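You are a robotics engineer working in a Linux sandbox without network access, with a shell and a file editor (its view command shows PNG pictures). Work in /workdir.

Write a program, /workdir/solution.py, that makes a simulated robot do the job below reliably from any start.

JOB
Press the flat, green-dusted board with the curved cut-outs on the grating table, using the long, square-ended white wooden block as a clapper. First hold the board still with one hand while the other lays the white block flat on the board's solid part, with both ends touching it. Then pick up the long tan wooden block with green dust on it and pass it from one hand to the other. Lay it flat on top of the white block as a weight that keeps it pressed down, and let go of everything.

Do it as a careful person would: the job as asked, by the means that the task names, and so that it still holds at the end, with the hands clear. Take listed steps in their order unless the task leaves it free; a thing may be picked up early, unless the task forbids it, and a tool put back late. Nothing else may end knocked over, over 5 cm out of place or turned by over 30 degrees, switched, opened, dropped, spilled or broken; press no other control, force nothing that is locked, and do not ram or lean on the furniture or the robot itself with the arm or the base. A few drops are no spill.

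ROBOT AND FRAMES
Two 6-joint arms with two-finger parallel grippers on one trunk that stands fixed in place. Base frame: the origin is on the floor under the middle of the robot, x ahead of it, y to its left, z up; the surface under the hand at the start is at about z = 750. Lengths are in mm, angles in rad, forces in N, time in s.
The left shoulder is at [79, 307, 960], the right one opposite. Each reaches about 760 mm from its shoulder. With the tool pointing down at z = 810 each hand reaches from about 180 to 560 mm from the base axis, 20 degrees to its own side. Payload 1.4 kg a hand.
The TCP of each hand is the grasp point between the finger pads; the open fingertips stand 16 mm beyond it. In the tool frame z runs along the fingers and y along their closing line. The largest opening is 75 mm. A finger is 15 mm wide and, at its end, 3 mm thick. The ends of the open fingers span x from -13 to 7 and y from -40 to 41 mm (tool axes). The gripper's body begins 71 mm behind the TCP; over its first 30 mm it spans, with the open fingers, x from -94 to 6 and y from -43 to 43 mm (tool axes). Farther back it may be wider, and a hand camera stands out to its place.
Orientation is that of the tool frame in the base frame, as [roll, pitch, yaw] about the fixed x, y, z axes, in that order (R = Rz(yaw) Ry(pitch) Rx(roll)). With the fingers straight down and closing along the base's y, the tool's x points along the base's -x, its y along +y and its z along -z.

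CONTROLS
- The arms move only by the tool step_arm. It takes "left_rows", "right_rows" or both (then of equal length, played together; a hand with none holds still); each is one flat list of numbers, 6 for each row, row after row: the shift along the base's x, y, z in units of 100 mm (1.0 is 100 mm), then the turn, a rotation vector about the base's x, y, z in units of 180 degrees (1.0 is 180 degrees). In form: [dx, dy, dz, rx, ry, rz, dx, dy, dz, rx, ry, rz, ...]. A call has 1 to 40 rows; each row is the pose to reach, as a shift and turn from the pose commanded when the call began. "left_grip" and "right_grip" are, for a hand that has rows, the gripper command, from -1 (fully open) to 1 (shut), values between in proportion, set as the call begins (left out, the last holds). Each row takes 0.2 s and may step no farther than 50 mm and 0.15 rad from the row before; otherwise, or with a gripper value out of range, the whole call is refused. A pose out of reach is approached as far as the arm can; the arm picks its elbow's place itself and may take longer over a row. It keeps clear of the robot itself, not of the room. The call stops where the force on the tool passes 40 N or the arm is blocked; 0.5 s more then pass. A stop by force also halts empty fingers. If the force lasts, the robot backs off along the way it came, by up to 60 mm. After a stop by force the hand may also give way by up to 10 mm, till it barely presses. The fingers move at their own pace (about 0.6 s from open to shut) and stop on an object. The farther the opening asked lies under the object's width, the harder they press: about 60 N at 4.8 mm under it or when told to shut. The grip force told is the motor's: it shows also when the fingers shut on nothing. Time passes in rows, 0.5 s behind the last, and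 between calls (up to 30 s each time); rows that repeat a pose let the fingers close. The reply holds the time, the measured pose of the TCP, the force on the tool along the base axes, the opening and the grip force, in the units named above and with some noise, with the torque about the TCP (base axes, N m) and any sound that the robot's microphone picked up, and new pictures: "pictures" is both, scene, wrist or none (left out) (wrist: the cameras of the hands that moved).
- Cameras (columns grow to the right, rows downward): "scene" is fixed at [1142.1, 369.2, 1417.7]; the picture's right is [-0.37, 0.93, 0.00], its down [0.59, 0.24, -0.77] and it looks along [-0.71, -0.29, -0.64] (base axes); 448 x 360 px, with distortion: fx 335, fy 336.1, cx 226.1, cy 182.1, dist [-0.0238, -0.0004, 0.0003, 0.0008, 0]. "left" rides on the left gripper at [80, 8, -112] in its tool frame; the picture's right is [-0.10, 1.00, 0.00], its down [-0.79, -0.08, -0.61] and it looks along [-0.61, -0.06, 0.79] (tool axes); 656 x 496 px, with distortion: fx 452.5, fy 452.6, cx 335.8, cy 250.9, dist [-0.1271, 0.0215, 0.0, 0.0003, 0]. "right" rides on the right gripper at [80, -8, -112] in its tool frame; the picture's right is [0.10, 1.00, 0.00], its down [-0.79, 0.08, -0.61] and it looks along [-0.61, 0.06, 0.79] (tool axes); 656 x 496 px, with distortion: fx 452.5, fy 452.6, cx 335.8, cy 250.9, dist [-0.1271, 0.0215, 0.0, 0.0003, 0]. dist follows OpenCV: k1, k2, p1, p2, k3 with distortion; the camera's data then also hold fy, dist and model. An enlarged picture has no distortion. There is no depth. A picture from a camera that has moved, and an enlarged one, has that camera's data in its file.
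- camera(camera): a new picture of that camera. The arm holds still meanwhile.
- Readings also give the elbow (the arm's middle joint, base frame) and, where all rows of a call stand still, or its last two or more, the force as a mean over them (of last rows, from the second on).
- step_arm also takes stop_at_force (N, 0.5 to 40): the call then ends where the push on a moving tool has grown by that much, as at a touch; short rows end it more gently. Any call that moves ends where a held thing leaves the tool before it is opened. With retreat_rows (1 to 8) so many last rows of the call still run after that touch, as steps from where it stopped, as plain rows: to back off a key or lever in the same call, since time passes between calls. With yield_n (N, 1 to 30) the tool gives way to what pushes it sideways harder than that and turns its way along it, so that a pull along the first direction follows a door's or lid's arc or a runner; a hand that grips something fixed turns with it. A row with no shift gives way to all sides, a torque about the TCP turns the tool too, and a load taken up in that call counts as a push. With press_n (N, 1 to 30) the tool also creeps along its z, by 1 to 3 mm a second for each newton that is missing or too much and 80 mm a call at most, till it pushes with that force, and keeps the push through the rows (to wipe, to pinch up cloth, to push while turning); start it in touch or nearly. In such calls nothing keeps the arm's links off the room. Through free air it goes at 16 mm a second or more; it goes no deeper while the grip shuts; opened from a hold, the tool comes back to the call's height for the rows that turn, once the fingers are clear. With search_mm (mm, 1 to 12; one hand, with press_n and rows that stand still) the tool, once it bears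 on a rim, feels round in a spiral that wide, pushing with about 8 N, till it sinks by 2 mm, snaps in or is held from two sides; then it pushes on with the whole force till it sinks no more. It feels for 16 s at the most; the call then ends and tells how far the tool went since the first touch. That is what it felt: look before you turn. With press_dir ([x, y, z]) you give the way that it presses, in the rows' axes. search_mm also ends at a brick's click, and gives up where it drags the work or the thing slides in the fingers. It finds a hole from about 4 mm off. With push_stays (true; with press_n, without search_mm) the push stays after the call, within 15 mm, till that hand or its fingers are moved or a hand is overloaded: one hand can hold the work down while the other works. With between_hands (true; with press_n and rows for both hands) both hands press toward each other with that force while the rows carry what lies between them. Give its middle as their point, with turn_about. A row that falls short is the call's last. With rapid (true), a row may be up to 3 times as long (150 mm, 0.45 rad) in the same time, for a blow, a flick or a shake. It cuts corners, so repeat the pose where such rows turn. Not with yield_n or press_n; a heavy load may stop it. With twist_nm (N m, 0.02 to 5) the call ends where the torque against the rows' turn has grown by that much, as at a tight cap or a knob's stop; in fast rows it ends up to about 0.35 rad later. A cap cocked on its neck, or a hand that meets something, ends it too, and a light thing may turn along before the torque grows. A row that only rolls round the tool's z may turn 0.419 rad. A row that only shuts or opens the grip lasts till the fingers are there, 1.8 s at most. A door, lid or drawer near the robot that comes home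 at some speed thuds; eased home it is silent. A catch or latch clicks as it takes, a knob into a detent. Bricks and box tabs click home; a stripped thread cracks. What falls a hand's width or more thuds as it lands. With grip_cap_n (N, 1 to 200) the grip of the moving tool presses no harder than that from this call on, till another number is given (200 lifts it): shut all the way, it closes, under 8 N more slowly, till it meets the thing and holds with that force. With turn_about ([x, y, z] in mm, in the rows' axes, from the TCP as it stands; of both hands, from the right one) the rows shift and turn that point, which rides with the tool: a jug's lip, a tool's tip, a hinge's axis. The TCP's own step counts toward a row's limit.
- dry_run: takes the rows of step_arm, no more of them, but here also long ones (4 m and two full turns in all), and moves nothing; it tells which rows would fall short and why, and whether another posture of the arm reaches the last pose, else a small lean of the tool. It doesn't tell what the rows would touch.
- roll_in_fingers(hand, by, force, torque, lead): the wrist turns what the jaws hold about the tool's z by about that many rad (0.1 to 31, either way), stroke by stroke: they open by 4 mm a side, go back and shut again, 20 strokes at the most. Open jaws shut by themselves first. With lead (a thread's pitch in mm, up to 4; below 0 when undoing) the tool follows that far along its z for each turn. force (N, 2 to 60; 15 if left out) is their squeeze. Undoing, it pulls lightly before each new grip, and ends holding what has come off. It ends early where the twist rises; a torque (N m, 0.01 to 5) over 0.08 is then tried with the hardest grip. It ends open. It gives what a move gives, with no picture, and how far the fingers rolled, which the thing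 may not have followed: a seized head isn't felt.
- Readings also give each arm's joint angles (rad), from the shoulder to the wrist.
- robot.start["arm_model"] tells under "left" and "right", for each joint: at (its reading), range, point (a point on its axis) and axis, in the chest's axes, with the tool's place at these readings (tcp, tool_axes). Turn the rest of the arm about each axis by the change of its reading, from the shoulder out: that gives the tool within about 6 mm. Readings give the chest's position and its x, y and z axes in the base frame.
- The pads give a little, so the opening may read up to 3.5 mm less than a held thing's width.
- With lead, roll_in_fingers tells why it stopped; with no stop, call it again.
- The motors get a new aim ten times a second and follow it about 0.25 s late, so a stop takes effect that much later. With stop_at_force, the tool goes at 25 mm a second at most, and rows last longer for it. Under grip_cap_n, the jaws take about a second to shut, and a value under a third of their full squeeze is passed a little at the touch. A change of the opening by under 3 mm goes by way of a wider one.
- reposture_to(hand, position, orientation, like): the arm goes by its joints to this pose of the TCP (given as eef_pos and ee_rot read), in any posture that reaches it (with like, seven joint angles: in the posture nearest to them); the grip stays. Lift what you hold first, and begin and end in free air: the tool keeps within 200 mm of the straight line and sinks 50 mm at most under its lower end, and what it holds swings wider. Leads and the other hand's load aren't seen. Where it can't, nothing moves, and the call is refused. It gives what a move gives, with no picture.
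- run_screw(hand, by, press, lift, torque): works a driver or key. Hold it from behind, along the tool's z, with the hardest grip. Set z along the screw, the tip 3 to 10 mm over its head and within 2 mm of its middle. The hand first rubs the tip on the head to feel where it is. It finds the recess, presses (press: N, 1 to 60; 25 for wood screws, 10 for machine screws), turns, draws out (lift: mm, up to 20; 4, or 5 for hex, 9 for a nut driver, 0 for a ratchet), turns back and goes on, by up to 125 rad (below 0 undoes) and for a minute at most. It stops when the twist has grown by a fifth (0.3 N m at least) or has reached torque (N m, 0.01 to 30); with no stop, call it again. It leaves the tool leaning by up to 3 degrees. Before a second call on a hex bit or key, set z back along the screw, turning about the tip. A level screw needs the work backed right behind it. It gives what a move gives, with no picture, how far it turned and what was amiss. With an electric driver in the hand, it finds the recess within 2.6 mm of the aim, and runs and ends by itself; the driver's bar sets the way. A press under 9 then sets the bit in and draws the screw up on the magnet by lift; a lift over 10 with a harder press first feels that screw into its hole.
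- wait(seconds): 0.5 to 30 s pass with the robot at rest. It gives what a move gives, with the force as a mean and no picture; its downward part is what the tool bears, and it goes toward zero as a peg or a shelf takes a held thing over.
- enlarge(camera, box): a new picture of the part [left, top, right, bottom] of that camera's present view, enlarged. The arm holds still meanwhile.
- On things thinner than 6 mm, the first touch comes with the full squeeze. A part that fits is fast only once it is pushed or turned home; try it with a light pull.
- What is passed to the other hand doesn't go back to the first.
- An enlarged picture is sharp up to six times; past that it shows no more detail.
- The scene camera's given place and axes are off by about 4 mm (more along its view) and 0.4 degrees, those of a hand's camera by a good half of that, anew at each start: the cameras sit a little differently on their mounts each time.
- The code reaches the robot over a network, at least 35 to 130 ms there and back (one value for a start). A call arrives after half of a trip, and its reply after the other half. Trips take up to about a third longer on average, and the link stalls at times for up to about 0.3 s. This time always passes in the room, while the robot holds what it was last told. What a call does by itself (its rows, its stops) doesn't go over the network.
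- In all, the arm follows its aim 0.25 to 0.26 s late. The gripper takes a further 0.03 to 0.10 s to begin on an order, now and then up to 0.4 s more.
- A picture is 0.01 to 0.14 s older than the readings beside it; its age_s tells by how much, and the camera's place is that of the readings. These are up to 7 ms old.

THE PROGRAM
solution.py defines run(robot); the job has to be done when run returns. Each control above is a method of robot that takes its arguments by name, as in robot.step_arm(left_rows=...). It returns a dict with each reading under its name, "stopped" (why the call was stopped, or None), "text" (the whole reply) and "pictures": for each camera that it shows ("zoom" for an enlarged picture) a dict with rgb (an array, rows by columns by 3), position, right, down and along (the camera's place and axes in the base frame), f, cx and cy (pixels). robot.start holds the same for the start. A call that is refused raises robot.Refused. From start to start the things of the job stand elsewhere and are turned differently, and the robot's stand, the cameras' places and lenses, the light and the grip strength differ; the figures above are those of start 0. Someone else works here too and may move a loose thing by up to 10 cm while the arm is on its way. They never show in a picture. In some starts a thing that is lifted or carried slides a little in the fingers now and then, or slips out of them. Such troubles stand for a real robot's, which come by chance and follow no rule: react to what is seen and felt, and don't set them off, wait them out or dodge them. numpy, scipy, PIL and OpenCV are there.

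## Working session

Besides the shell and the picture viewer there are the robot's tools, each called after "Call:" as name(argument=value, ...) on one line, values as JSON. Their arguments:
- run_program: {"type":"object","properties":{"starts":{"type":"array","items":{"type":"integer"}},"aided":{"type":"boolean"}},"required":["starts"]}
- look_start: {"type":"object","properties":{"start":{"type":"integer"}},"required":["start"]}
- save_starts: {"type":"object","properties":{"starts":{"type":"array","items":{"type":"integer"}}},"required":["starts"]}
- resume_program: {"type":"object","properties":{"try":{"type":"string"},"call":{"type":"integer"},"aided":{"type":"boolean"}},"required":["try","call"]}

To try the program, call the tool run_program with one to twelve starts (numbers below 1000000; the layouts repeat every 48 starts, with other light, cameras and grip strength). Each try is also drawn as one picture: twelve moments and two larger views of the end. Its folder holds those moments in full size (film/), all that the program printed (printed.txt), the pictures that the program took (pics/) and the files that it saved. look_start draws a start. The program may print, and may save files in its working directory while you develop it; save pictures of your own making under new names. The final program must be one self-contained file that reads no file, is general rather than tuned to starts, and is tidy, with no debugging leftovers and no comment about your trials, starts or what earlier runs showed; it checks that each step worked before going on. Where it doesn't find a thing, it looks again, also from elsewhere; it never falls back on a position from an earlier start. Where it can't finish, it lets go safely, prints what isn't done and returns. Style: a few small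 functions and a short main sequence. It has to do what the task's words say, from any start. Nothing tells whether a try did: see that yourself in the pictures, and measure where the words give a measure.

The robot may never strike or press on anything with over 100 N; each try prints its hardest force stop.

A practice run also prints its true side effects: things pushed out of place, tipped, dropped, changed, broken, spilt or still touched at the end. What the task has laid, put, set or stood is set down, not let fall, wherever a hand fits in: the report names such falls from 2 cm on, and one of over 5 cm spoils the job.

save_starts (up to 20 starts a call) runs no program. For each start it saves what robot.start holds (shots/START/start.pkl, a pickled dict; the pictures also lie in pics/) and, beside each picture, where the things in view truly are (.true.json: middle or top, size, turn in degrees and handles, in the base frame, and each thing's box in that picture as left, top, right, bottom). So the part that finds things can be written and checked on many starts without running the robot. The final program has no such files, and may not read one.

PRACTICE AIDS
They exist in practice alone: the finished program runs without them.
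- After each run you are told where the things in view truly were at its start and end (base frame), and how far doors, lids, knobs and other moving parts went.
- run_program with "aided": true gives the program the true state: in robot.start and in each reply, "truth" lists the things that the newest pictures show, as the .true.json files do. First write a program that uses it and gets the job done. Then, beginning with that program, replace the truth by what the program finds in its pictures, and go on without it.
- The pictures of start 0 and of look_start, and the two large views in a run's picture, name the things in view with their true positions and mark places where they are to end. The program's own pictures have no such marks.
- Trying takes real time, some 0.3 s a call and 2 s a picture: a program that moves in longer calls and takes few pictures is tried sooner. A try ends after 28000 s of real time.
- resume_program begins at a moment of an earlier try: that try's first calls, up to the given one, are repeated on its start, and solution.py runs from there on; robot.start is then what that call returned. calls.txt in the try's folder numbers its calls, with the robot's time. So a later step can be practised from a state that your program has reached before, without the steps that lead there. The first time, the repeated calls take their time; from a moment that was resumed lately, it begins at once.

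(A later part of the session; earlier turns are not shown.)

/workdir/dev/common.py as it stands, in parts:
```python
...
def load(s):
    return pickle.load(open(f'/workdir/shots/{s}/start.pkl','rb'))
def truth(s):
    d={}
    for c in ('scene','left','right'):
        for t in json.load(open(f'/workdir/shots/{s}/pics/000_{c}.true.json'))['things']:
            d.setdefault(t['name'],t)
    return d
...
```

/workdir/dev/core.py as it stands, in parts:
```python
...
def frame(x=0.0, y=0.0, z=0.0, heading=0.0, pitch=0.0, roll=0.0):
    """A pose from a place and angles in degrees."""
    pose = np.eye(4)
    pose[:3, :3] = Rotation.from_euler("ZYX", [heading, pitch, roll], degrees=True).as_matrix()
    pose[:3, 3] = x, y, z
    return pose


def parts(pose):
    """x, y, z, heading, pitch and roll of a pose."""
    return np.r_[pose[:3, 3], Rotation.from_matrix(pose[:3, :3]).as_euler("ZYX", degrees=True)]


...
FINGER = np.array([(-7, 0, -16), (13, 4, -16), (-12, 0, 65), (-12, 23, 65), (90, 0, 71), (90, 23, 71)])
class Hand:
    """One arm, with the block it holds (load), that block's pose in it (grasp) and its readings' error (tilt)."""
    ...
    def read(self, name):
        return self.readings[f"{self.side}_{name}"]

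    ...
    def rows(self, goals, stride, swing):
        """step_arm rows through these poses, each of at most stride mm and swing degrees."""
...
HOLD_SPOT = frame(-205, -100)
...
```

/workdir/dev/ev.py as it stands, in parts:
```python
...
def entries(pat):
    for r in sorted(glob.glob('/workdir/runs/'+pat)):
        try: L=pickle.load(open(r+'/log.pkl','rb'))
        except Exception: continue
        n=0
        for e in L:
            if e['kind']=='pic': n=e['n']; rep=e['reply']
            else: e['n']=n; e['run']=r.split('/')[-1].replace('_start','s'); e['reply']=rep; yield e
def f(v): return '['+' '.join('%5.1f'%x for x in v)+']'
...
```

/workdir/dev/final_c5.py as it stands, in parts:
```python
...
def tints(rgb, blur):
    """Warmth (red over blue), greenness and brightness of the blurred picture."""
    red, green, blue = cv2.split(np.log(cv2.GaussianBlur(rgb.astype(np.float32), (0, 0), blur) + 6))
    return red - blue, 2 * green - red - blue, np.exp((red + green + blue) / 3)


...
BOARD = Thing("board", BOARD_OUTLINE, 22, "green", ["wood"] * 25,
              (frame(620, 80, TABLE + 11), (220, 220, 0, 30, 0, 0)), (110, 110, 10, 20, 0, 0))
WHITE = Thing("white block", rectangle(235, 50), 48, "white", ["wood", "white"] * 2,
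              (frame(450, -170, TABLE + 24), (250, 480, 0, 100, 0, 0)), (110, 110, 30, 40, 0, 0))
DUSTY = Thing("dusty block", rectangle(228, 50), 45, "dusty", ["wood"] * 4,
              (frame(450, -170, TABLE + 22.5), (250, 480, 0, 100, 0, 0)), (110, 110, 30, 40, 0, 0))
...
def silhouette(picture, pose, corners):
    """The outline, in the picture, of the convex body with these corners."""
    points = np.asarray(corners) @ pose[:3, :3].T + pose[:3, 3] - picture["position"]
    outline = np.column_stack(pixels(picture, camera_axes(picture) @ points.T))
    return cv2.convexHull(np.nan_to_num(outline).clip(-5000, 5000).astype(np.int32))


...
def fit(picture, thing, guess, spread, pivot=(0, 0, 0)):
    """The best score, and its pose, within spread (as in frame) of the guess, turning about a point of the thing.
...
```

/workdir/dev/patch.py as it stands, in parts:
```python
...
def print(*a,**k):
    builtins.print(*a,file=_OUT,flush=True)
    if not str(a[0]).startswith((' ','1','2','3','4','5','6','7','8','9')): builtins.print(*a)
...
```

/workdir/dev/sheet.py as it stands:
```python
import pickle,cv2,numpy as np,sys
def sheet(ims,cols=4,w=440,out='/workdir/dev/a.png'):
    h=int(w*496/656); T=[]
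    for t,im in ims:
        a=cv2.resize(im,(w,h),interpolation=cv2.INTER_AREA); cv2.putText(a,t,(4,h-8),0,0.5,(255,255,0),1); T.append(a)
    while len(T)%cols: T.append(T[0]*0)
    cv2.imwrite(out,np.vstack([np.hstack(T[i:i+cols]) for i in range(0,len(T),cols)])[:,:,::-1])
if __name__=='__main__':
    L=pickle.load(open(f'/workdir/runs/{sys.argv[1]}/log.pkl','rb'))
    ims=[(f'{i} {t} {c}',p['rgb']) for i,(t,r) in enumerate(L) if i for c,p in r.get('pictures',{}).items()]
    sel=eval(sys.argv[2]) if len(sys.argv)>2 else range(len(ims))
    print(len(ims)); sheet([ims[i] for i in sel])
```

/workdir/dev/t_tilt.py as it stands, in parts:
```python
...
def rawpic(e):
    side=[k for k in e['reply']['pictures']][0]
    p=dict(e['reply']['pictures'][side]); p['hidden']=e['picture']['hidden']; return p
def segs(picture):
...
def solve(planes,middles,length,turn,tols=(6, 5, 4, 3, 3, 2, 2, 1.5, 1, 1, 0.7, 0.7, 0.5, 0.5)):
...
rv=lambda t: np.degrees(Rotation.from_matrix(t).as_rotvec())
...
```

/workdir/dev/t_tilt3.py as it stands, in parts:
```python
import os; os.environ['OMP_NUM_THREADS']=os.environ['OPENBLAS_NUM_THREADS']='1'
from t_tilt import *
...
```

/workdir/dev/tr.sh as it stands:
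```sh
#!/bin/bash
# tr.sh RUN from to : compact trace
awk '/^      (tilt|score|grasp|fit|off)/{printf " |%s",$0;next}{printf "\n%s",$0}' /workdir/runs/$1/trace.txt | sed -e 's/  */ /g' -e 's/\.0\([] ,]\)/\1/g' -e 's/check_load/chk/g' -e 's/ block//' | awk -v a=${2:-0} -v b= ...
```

```bash
cd /workdir/dev; python3 - <<'E'
import pickle
L=pickle.load(open('/workdir/runs/028_start111/log.pkl','rb'))
for e in L:
    if e['kind']=='pic' and e['n'] in (23,25): r=e['reply']; print(r.keys(), r['text'][:600]); print({k:v for k,v in r['pictures']['right'].items() if k!='rgb'})
E
sed -n 20,27p ../runs/028_start111/calls.txt | cut -c1-300; ./tr.sh 028_start111 19 26 330
```

```text
dict_keys(['stopped', 'text', 'taken', 'truth', 'pictures']) taken
{'position': array([ 383.9,  -70.9, 1026. ]), 'right': array([-0.6737,  0.7387, -0.0198]), 'down': array([0.4488, 0.4301, 0.7833]), 'along': array([ 0.5872,  0.5188, -0.6214]), 'f': 452.5, 'cx': 335.8, 'cy': 250.9, 'fy': 452.6, 'dist': array([-0.1271,  0.0215,  0.    ,  0.0003,  0.    ]), 'model': 'radial', 'age_s': 0.03}
dict_keys(['stopped', 'text', 'taken', 'truth', 'pictures']) taken
{'position': array([369.8, -81.5, 905.6]), 'right': array([-0.7086,  0.7054, -0.0125]), 'down': array([0.3703, 0.387 , 0.8445]), 'along': array([ 0.6006,  0.5938, -0.5355]), 'f': 452.5, 'cx': 335.8, 'cy': 250.9, 'fy': 452.6, 'dist': array([-0.1271,  0.0215,  0.    ,  0.0003,  0.    ]), 'model': 'radial', 'age_s': 0.038}
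20 38.4 s step_arm
21 39.5 s step_arm
22 42.5 s step_arm
23 42.5 s camera
24 46.9 s step_arm
25 46.9 s camera
26 51.1 s step_arm
27 54.3 s step_arm
 20 38.4 carry/move L p[535.9 211.2 889.5] F[-7.6 0.7 -3.6] w49.6 54 
 21 39.5 hold_board/fingers R p[319.1 -378.7 988.8] F[-0.7 1.6 -0.3] w0 37 
 22 42.5 hold_board/move R p[463 -1.3 938.6] F[-3.1 -3.2 -0.4] w0 36 | tilt [ 2.2 -4.9 -2.8] 104 | fit hold_board board 0.63 [663.6 97.3 751 -1 0 0] err [-5.4 -9.7 -10 -1] tilt 0
 24 46.9 hold_board/move R p[451.2 0.1 829.9] F[0.5 -0.3 -0.5] w0 36 | tilt [-2.3 1.6 -2.9] 289 | fit hold_board board 0.25 [734.9 119.1 760.2 -1.7 0 0] err [65.9 12.1 -0.8 -1.7] tilt 0
Trouble: the board is not to be seen.
 26 51.1 make_room/park/move R p[435.7 -13.2 891] F[1 0.2 -2] w0 36 
```

```bash
cd /workdir/dev; cat > t_b2.py <<'E'
from t_tilt import *
for e in entries('028_start111'):
    if 'hold_board' in e['tag'] and e['thing']=='board' and e['n'] in (23,25,41,59,67,77,95,101):
        out=[]
        for sp in ((110,110,30,20,0,0),(60,60,30,8,7,7)):
            sc,pose=fit(e['picture'],BOARD,e['guess'],sp); p=parts(pose); t=e['truth']
            spot=(pose@HOLD_SPOT)[:3,3]-(frame(*t['centre'])@HOLD_SPOT)[:3,3]
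            out.append('%.2f spot err %s ang %s'%(sc,f(spot),f(p[3:])))
        print(e['n'],'%.2f'%e['score'],' | '.join(out))
E
python3 t_b2.py
```

```text
23 0.63 0.65 spot err [ -5.0  -4.8 -12.3] ang [ -0.9   0.0   0.0] | 0.66 spot err [ -1.1  -3.0 -17.4] ang [ -1.1  -0.5  -0.0]
25 0.25 0.69 spot err [ 24.0  15.6  16.5] ang [ -0.6   0.0   0.0] | 0.68 spot err [ 24.1  16.1  16.2] ang [ -0.5  -0.1   0.4]
41 0.34 0.71 spot err [ 27.1  17.8  19.6] ang [ -0.6   0.0   0.0] | 0.72 spot err [ 26.7  17.1  20.3] ang [ -0.5   0.2   0.3]
59 0.36 0.68 spot err [ 22.4  11.0  12.2] ang [ -0.5   0.0   0.0] | 0.68 spot err [ 22.4  11.5  12.3] ang [ -0.4   0.1   0.5]
67 0.62 0.61 spot err [  0.5  -0.1  -2.7] ang [ -1.4   0.0   0.0] | 0.65 spot err [  3.4  -2.6  -5.3] ang [ -0.4   0.2   1.1]
77 0.35 0.51 spot err [ 30.3  19.7  17.2] ang [ -0.7   0.0   0.0] | 0.62 spot err [ 30.9  19.2  17.0] ang [ -1.0  -1.0  -2.0]
95 0.38 0.60 spot err [ 11.2   5.4   5.2] ang [ -0.7   0.0   0.0] | 0.59 spot err [ 11.7   6.5   4.0] ang [ -0.5  -0.2   0.5]
101 0.59 0.59 spot err [  4.6   0.0  -4.3] ang [ -0.9   0.0   0.0] | 0.60 spot err [  4.7   0.6  -4.9] ang [ -0.9  -0.2   0.1]
```

```bash
cd /workdir/dev; cat > t_b3.py <<'E'
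import os; os.environ['OMP_NUM_THREADS']=os.environ['OPENBLAS_NUM_THREADS']='1'
from t_tilt import *
from multiprocessing import Pool
cv2.setNumThreads(1)
def one(run):
    out=[];T={}
    seen=set()
    for e in entries(run):
        if 'hidden' in e['picture'] and e['n'] not in seen:
            seen.add(e['n']); side=list(e['reply']['pictures'])[0]; L,*S=segs(rawpic(e))
            if len(L):
                t,q,w,*_=solve(*S,np.eye(3)); T.setdefault(side,[]).append((e['n'],e['tag'][:18],rv(t),q,w,S[2].clip(0,40).sum()))
        if 'hold_board' in e['tag'] and e['thing']=='board':
            sc,pose=fit(e['picture'],BOARD,e['guess'],(110,110,30,20,0,0)); t=e['truth']
            spot=(pose@HOLD_SPOT)[:3,3]-(frame(*t['centre'],(t['yaw']+90)%180-90)@HOLD_SPOT)[:3,3]
            out.append('%.2f>%.2f %s'%(e['score'],sc,np.r_[spot,parts(pose)[3]].round().astype(int)))
    return run,out,T
runs=[r.split('/')[-2] for r in sorted(glob.glob('/workdir/runs/02[2-8]*/log.pkl'))]
R=Pool(2).map(one,runs); pickle.dump(R,open('b3.pkl','wb'))
for run,out,T in R: print(run,' | '.join(out[-3:]).replace('  ',' '))
n=0
for run,out,T in R:
    for side,l in T.items():
        m=np.median([x[2] for x in l if x[3]>150] or [np.zeros(3)],0)
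        for x in l:
            n+=x[3]>40
            if x[3]>40 and abs(x[2]-m)[2]>2: print(run,side,x[0],x[1],f(x[2]),'med',f(m),'q %d w %d share %.2f'%(x[3],x[4],x[4]/x[5]))
print(n)
E
time python3 t_b3.py
```

```text
022_start11 0.57>0.57 [ 2 4 -3 -1] | 0.72>0.72 [ 0 -3 1 -1] | 0.69>0.69 [-6 -3 0 -2]
022_start13 0.48>0.48 [-6 -1 7 -2] | 0.49>0.50 [ 2 4 1 -1] | 0.54>0.54 [ 4 3 -1 -1]
022_start20 0.53>0.53 [ 1 13 3 -2] | 0.66>0.66 [-2 7 8 -1] | 0.67>0.67 [-6 7 7 -2]
022_start23 0.50>0.51 [-6 9 7 -1] | 0.54>0.54 [-5 4 8 -1] | 0.58>0.57 [-5 3 5 -2]
022_start25 0.39>0.46 [-18  8 21  0] | 0.53>0.53 [-3 9 5 -1] | 0.55>0.54 [ 0 9 1 -1]
022_start27 0.63>0.63 [ 4 3 0 -1] | 0.72>0.72 [ 0 -5 -1 -1] | 0.73>0.73 [-2 -2 -1 -2]
022_start28 0.50>0.50 [ 3 10 3 -1] | 0.57>0.57 [-3 6 7 0] | 0.60>0.61 [ 2 6 4 -2]
022_start29 0.61>0.61 [ 0 4 3 -1] | 0.58>0.58 [-15 -3 13 -1] | 0.68>0.66 [-3 0 1 -3]
023_start23 0.60>0.60 [ -6  4 11 -27] | 0.67>0.65 [-14  5 16 -29] | 0.79>0.78 [ -7  2 10 -29]
023_start25 0.44>0.44 [-2 10 10 -1] | 0.53>0.53 [-2 9 5 -1] | 0.52>0.53 [-1 10 1 -1]
023_start27 0.54>0.54 [ 3 3 0 -1] | 0.71>0.71 [-1 -3 0 -1] | 0.71>0.71 [ 4 -4 -3 -3]
023_start28 0.50>0.50 [ 3 11 3 -1] | 0.57>0.57 [-3 6 8 0] | 0.59>0.59 [ 2 6 4 -2]
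023_start29 0.60>0.60 [-1 5 2 -1] | 0.60>0.59 [-11  0  8 -1] | 0.65>0.66 [-5 0 2 -2]
023_start30 0.46>0.46 [ 1 10 2 1] | 0.55>0.55 [-4 11 8 0] | 0.56>0.56 [-10  9  9 -2]
023_start32 0.57>0.57 [-1 3 0 -1] | 0.62>0.63 [-2 0 0 -1] | 0.62>0.62 [-2 0 -2 -2]
023_start33 0.66>0.67 [ 2 -7 -2 -1] | 0.73>0.73 [ -2 -14 -2 -1] | 0.72>0.72 [ 0 -13 -6 -2]
024_start23 0.53>0.53 [ -5  9  9 -14] | 0.65>0.65 [ -8  5 10 -13] | 0.64>0.64 [ -8  5  8 -15]
025_start23 0.50>0.50 [-6 10 8 -9] | 0.59>0.59 [-9 6 10 -9] | 0.64>0.64 [ -9  5  7 -10]
026_start23 0.50>0.50 [-6 10 7 -1] | 0.57>0.57 [-6 5 8 -1] | 0.56>0.55 [-5 3 6 -2]
026_start35 0.51>0.51 [ 3 7 -2 -1] | 0.62>0.62 [-4 5 4 -2] | 0.60>0.61 [ 1 7 -1 -1]
026_start37 0.61>0.61 [-3 15 3 -1] | 0.60>0.59 [-9 11 8 -2] | 0.62>0.62 [-10  9  5 -2]
026_start38 0.45>0.45 [-2 1 2 1] | 0.51>0.51 [-2 1 4 -1] | 0.62>0.62 [-1 2 2 -2]
026_start39 0.48>0.49 [ 3 6 -1 -1] | 0.56>0.56 [-4 0 6 -1] | 0.60>0.62 [-1 2 -1 -2]
026_start41 0.48>0.48 [-3 0 8 -1] | 0.57>0.56 [-5 1 6 -2] | 0.67>0.67 [-4 1 4 -2]
026_start42 0.63>0.63 [-5 12 4 -1] | 0.71>0.71 [-10  6  8 -1] | 0.69>0.69 [-15  7  7 -2]
026_start43 0.60>0.60 [ 0 12 3 -1] | 0.72>0.72 [-4 7 7 -1] | 0.70>0.71 [-2 8 4 -2]
026_start45 0.57>0.57 [-6 9 -2 -1] | 0.64>0.64 [-10  3  1  0] | 0.63>0.64 [-11  4 -1 -2]
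026_start47 0.46>0.46 [-3 8 2 -1] | 0.57>0.57 [-2 8 5 -1] | 0.55>0.55 [-3 9 4 -1]
028_start107 0.55>0.55 [-3 8 3 -2] | 0.70>0.74 [-1 1 0 0] | 0.74>0.73 [-4 1 -1 -2]
028_start110 0.39>0.39 [-2 8 4 -1] | 0.51>0.51 [-7 -1 8 0] | 0.62>0.62 [-2 -2 5 -3]
028_start111 0.42>0.50 [-6 -6 -5 -3] | 0.38>0.60 [11 5 5 -1] | 0.59>0.59 [ 5 0 -4 -1]
022_start27 left 92 set_down/check_loa [  1.0  -1.3   5.0] med [  0.9   1.1   0.6] q 149 w 658 share 0.20
022_start27 left 102 set_down/check_loa [  1.1  -2.1   5.4] med [  0.9   1.1   0.6] q 91 w 191 share 0.13
023_start23 left 100 check_load [ -0.1  -2.9   9.1] med [ -0.2   0.3   4.8] q 333 w 909 share 0.25
023_start28 left 65 set_down/check_loa [  1.7  -1.5   3.5] med [  1.1   0.5  -1.9] q 79 w 238 share 0.13
023_start29 left 74 set_down/check_loa [  3.3  -0.0   2.8] med [  2.3   0.7  -0.9] q 65 w 475 share 0.19
023_start32 left 76 set_down/take_aim/ [ -2.4   3.8  -2.6] med [ -0.5   4.0  -0.3] q 70 w 827 share 0.31
023_start32 left 84 set_down/check_loa [ -1.6  -1.3   4.0] med [ -0.5   4.0  -0.3] q 68 w 163 share 0.10
023_start32 left 88 set_down/check_loa [ -2.7   4.3  -3.0] med [ -0.5   4.0  -0.3] q 73 w 746 share 0.25
023_start32 left 95 set_down/check_loa [ -2.2   3.8  -3.9] med [ -0.5   4.0  -0.3] q 89 w 308 share 0.18
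023_start32 left 157 check_load [ -2.2   4.4  -4.1] med [ -0.5   4.0  -0.3] q 141 w 605 share 0.29
023_start32 left 161 set_down/check_loa [ -0.8   3.6  -2.7] med [ -0.5   4.0  -0.3] q 241 w 1394 share 0.36
026_start38 left 68 set_down/check_loa [  3.4  -2.2   6.6] med [  2.7  -0.0   0.9] q 45 w 232 share 0.14
028_start110 left 102 set_down/check_loa [  0.3  -2.5   5.4] med [  0.9   0.3   0.6] q 178 w 412 share 0.20
1007
real	2m27.974s
user	4m13.206s
sys	0m12.336s
```

```bash
cd /workdir/dev; cat > t_tilt4.py <<'E'
from t_tilt import *
ims=[]
for run,ns in (('028_start110',(102,)),('023_start23',(100,)),('023_start32',(157,161)),('022_start27',(92,)),('026_start38',(68,))):
  seen=set()
  for e in entries(run):
    if e['n'] in ns and e['n'] not in seen and 'hidden' in e['picture']:
        seen.add(e['n']); p=rawpic(e); L,*S=segs(p)
        t,q,w,miss,axis=solve(*S,np.eye(3)); im=p['rgb'].copy()
        for l,m,a in zip(L,miss,axis): cv2.line(im,tuple(l[0].astype(int)),tuple(l[1].astype(int)),((0,255,0),(255,255,0))[a] if abs(m)<0.01 else (255,0,0),2)
        ims.append(('%s %d %s'%(e['run'],e['n'],rv(t).round(1)),im))
sheet(ims,3,500)
E
python3 t_tilt4.py
```

```text
(no output)
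```

View /workdir/dev/a.png

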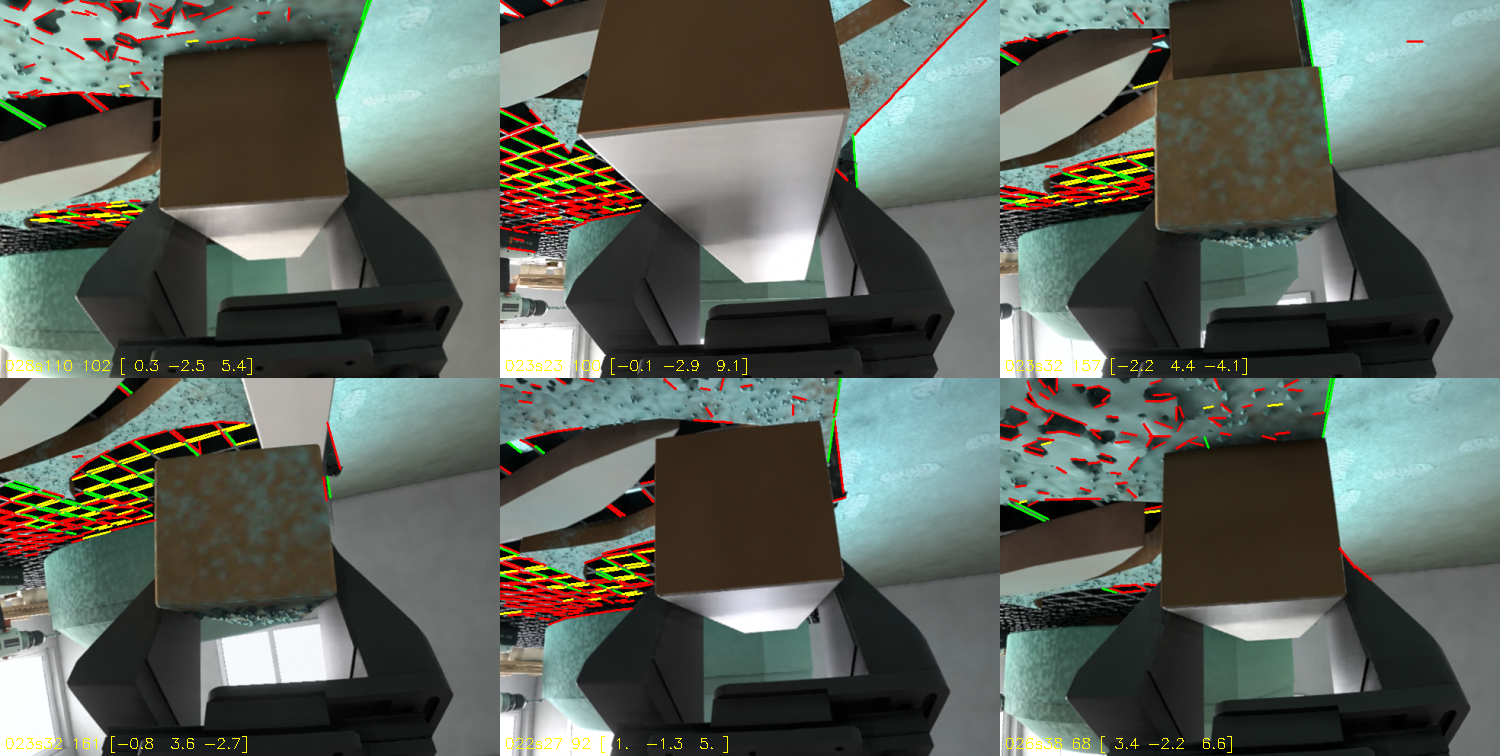

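```bash
cd /workdir/dev; python3 - <<'E'
import pickle,numpy as np
R=pickle.load(open('b3.pkl','rb')); rows=[]
for run,out,T in R:
    for side,l in T.items():
        m=np.median([x[2] for x in l if x[3]>150 and x[4]>1500] or [np.zeros(3)],0)
        for x in l:
            if x[3]>40: rows.append((x[1][:4],x[4],*(x[2]-m)))
for tag in ('set_','hold','pick','pass','chec','loca'):
    a=np.array([r[1:] for r in rows if r[0]==tag])
    for lo,hi in ((0,400),(400,700),(700,1000),(1000,1500),(1500,1e9)):
        s=a[(a[:,0]>=lo)&(a[:,0]<hi)] if len(a) else []
        if len(s): print(tag,lo,len(s),'mean',s[:,1:].mean(0).round(1),'sd',s[:,1:].std(0).round(1),'max',abs(s[:,1:]).max(0).round(1))
E
```

```text
set_ 0 9 mean [-1.  -1.7  1.4] sd [1.6 1.8 3.4] max [3.9 5.3 5.7]
set_ 400 11 mean [-0.9 -0.7  0.6] sd [1.2 1.3 2.4] max [3.4 2.9 4.8]
set_ 700 26 mean [-1.4  0.4 -0.7] sd [1.5 1.  0.7] max [3.4 1.8 2.8]
set_ 1000 68 mean [-0.8 -0.2 -0.5] sd [1.3 0.9 0.4] max [3.3 2.2 2.4]
set_ 1500 85 mean [-0.7  0.3 -0.4] sd [1.2 1.1 0.4] max [3.4 2.4 1.6]
hold 700 3 mean [-0.2  0.3 -0.2] sd [0.9 0.2 0.1] max [1.2 0.6 0.3]
hold 1000 22 mean [-0.1 -0.3  0.1] sd [1.  1.5 0.3] max [2.4 4.2 0.9]
hold 1500 79 mean [-0.3 -0.3 -0. ] sd [1.2 1.7 0.3] max [2.8 5.  0.9]
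pick 700 2 mean [ 0.  -0.2  0.1] sd [0.1 0.1 0.1] max [0.2 0.3 0.2]
pick 1000 3 mean [ 0.1 -0.4 -0.2] sd [0.1 0.  0.1] max [0.2 0.4 0.3]
pick 1500 362 mean [ 0.1 -0.2  0.1] sd [0.8 0.8 0.3] max [5.5 3.7 1.8]
pass 0 3 mean [-0.4  1.2  0.2] sd [0.7 0.4 0.6] max [0.9 1.8 1.1]
pass 400 9 mean [ 0.2 -0.  -0.1] sd [0.5 0.9 0.3] max [0.8 1.4 0.5]
pass 700 9 mean [-0.5  0.6 -0.2] sd [1.  1.2 0.4] max [2.8 2.3 0.8]
pass 1000 31 mean [-0.3  0.6 -0.1] sd [0.7 0.9 0.3] max [2.7 2.4 1. ]
pass 1500 221 mean [-0.  0.  0.] sd [0.5 0.5 0.3] max [2.6 3.5 1.4]
chec 400 1 mean [-1.7  0.4 -3.8] sd [0. 0. 0.] max [1.7 0.4 3.8]
chec 700 2 mean [-0.  -0.5  1.2] sd [0.2 2.7 3.1] max [0.3 3.2 4.3]
chec 1500 33 mean [ 0.1 -0.1  0. ] sd [0.4 0.3 0.2] max [1.4 1.3 0.5]
loca 400 1 mean [-3.1  0.6  0.2] sd [0. 0. 0.] max [3.1 0.6 0.2]
loca 700 3 mean [-1.5  0.5 -0.2] sd [2.9 0.5 0.2] max [4.2 1.2 0.5]
loca 1000 3 mean [ 0.9  0.4 -0.3] sd [1.  0.8 0.1] max [1.8 1.5 0.4]
loca 1500 21 mean [ 0.1 -0.4 -0.1] sd [0.7 0.9 0.1] max [1.6 2.2 0.3]
```

```bash
cd /workdir/dev; cat common.py | head -30; cat > t_wb2.py <<'E'
from ev import *
from common import load,truth
import os
def region(p,pose,pts):
    m=np.zeros(p['rgb'].shape[:2],np.uint8); cv2.fillConvexPoly(m,silhouette(p,pose,pts),1); return m>0
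def tint(c): r,g,b=np.log(c); return np.array([r-b,2*g-r-b,np.exp((r+g+b)/3)])
rows=[];ims=[]
S=sorted(int(s) for s in os.listdir('/workdir/shots'))
for s in S:
    st=load(s); t=truth(s); p=st['pictures']['scene']; rgb=p['rgb'].astype(float)
    w=t['white wooden block']; m=region(p,frame(*w['centre'],w['yaw']),WHITE.corners[:4]*(0.8,0.4,1))
    d=t['dusty wooden block']; md=region(p,frame(*d['centre'],d['yaw']),DUSTY.corners[:4]*(0.8,0.4,1))
    slab=region(p,np.eye(4),[(x,y,860) for x in (60,150) for y in (-170,170)])
    r={'white':tint(np.median(rgb[m],0)),'dusty':tint(np.median(rgb[md],0)),'slab':tint(np.median(rgb[slab],0))}
    ww,gg,ll=tints(p['rgb'],1)
    dark=(ll>25)&(ll<80); r['dark']=np.array([np.median(ww[dark]),np.median(gg[dark]),0])
    for k in ('left','right'):
        q=st['pictures'][k]; c=q['rgb'][-45:,200:460].astype(float).reshape(-1,3); r[k]=tint(c.mean(0))
    rows.append(r)
    if s in (0,110,500,501,502,503):
        im=p['rgb'].copy(); cv2.polylines(im,[silhouette(p,np.eye(4),[(x,y,860) for x in (60,150) for y in (-170,170)])],True,(255,0,0)); ims.append((str(s),im))
sheet(ims,3,448)
A={k:np.array([r[k] for r in rows]) for k in rows[0]}
for k in A: print(k,'warm',np.percentile(A[k][:,0],[0,5,50,95,100]).round(2),'green',np.percentile(A[k][:,1],[0,5,50,95,100]).round(2),'light',np.percentile(A[k][:,2],[0,5,50,95,100]).round())
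for k in ('slab','dark'):
  for o in ('white','dusty'):
    D=(A[o]-A[k])[:,:2]; print(o,'-',k,np.percentile(D[:,0],[0,5,50,95,100]).round(2),np.percentile(D[:,1],[0,5,50,95,100]).round(2))
E
python3 t_wb2.py
```

```text
import pickle, json, numpy as np, cv2
def load(s):
    return pickle.load(open(f'/workdir/shots/{s}/start.pkl','rb'))
def truth(s):
    d={}
    for c in ('scene','left','right'):
        for t in json.load(open(f'/workdir/shots/{s}/pics/000_{c}.true.json'))['things']:
            d.setdefault(t['name'],t)
    return d
def project(cam,P):
    P=np.asarray(P,float); d=P-cam['position']
    z=d@cam['along']; x=d@cam['right']/z; y=d@cam['down']/z
    k=cam.get('dist',None)
    if k is not None:
        r2=x*x+y*y; g=1+k[0]*r2+k[1]*r2*r2+k[4]*r2**3
        x,y=x*g+2*k[2]*x*y+k[3]*(r2+2*x*x), y*g+k[2]*(r2+2*y*y)+2*k[3]*x*y
    return np.stack([cam['f']*x+cam['cx'],cam.get('fy',cam['f'])*y+cam['cy']],-1)
def topview(cam,z,x0,x1,y0,y1,res=1.0):
    xs=np.arange(x1,x0,-res); ys=np.arange(y1,y0,-res)
    X,Y=np.meshgrid(xs,ys,indexing='ij')
    uv=project(cam,np.stack([X,Y,np.full_like(X,z)],-1)).astype(np.float32)
    return cv2.remap(cam['rgb'],uv[...,0],uv[...,1],cv2.INTER_CUBIC)
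white warm [-0.09 -0.04  0.03  0.11  0.15] green [-0.05 -0.03  0.01  0.04  0.06] light [135. 150. 183. 222. 255.]
dusty warm [-0.13 -0.1  -0.01  0.08  0.13] green [0.13 0.13 0.18 0.22 0.24] light [ 77. 125. 151. 184. 207.]
slab warm [-0.18 -0.12 -0.03  0.07  0.11] green [-0.13 -0.1  -0.03  0.    0.03] light [ 24.  28.  38.  58. 176.]
dark warm [-0.16 -0.11 -0.02  0.06  0.08] green [-0.01  0.08  0.15  0.19  0.22] light [0. 0. 0. 0. 0.]
left warm [-0.41 -0.24 -0.09  0.09  0.18] green [-0.02 -0.01  0.14  0.31  0.36] light [14. 18. 26. 39. 52.]
right warm [-0.43 -0.12  0.01  0.16  0.21] green [-0.05 -0.02  0.05  0.28  0.47] light [13. 15. 22. 31. 40.]
white - slab [-0.06  0.01  0.06  0.11  0.14] [-0.01  0.01  0.05  0.09  0.1 ]
dusty - slab [-0.07 -0.04  0.02  0.08  0.1 ] [0.18 0.18 0.22 0.26 0.29]
white - dark [-0.04  0.01  0.06  0.09  0.14] [-0.18 -0.17 -0.14 -0.08  0.02]
dusty - dark [-0.09 -0.04  0.01  0.07  0.11] [-0.01  0.    0.03  0.09  0.17]
```

View /workdir/dev/a.png

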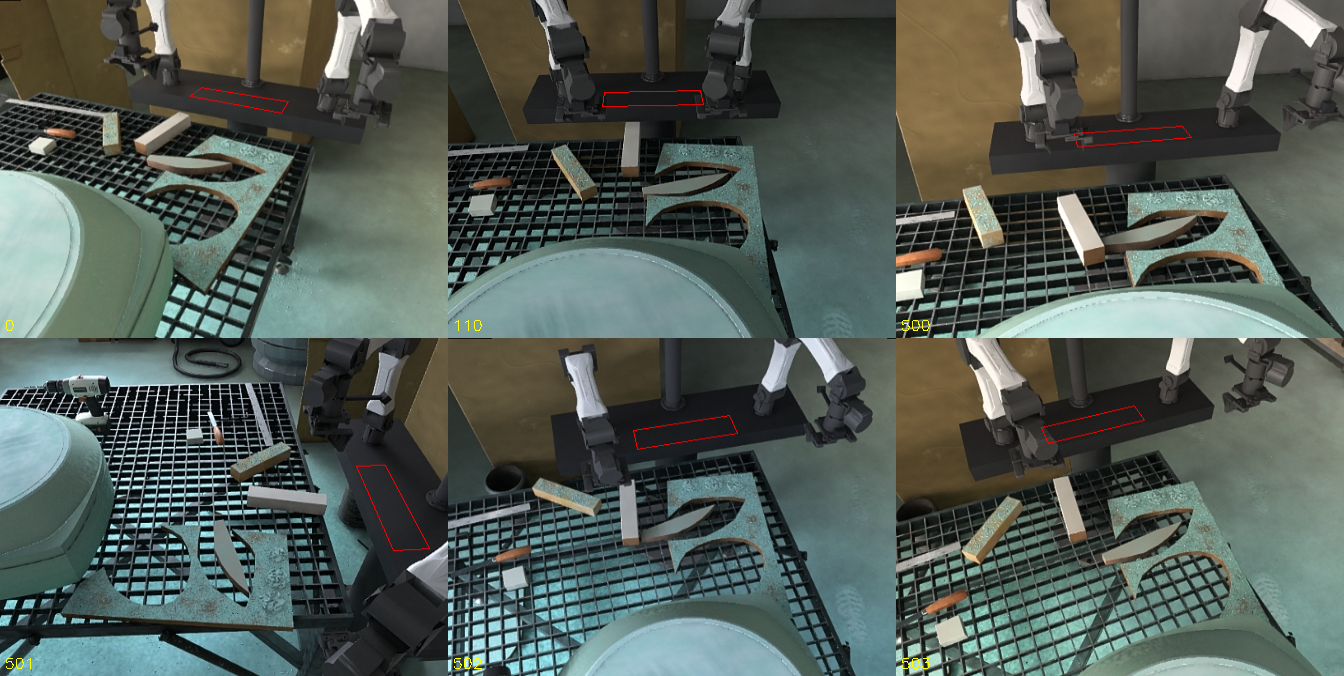

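```bash
cd /workdir/dev; cat > t_wb3.py <<'E'
from ev import *
from common import load,truth
import os
def tint(c): r,g,b=np.log(c); return np.array([r-b,2*g-r-b,np.exp((r+g+b)/3)])
T={}
for s in sorted(int(s) for s in os.listdir('/workdir/shots')):
    st=load(s)
    for side in ('left','right'):
        h=Hand(None,side,st); p=st['pictures'][side]; m=np.zeros(p['rgb'].shape[:2],np.uint8)
        cv2.fillPoly(m,[silhouette(p,h.pose,(FINGER+(0,h.read('grip_width')/2,0))*(1,k,1)) for k in (1,-1)],1)
        m=cv2.erode(m,np.ones((21,21),np.uint8))>0
        T[s,side]=tint(p['rgb'][m].mean(0))
A=np.array(list(T.values())); print(A.mean(0).round(2),A.std(0).round(3),np.sort(A[:,0])[[0,1,2,3,4,-3,-2,-1]].round(2),np.sort(A[:,1])[[0,1,2,-3,-2,-1]].round(2),np.sort(A[:,2])[[0,1,-1]].round())
W=pickle.load(open('wb.pkl','rb'))
for th in ('white','dusty'):
    D=np.array([np.r_[np.median(a,0)[3:5],np.median(a,0)[3:5]-T[int(k[0]),k[1]][:2]] for k,a in W if k[2]==th and (int(k[0]),k[1]) in T])
    print(th,len(D),'raw mean',D.mean(0)[:2].round(2),'sd',D.std(0)[:2].round(3),'balanced',D.mean(0)[2:].round(2),D.std(0)[2:].round(3),D.min(0)[2:].round(2),D.max(0)[2:].round(2))
E
python3 t_wb3.py
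```

```text
[-2.000e-02  5.000e-02  3.156e+01] [0.067 0.04  5.028] [-0.27 -0.27 -0.16 -0.16 -0.15  0.14  0.18  0.18] [-0.05 -0.03 -0.03  0.14  0.14  0.16] [20. 20. 50.]
white 64 raw mean [0.02 0.01] sd [0.046 0.024] balanced [ 0.05 -0.05] [0.031 0.031] [-0.02 -0.11] [ 0.12 -0.  ]
dusty 71 raw mean [-0.03  0.21] sd [0.054 0.028] balanced [-0.    0.15] [0.041 0.021] [-0.09  0.11] [0.07 0.19]
```

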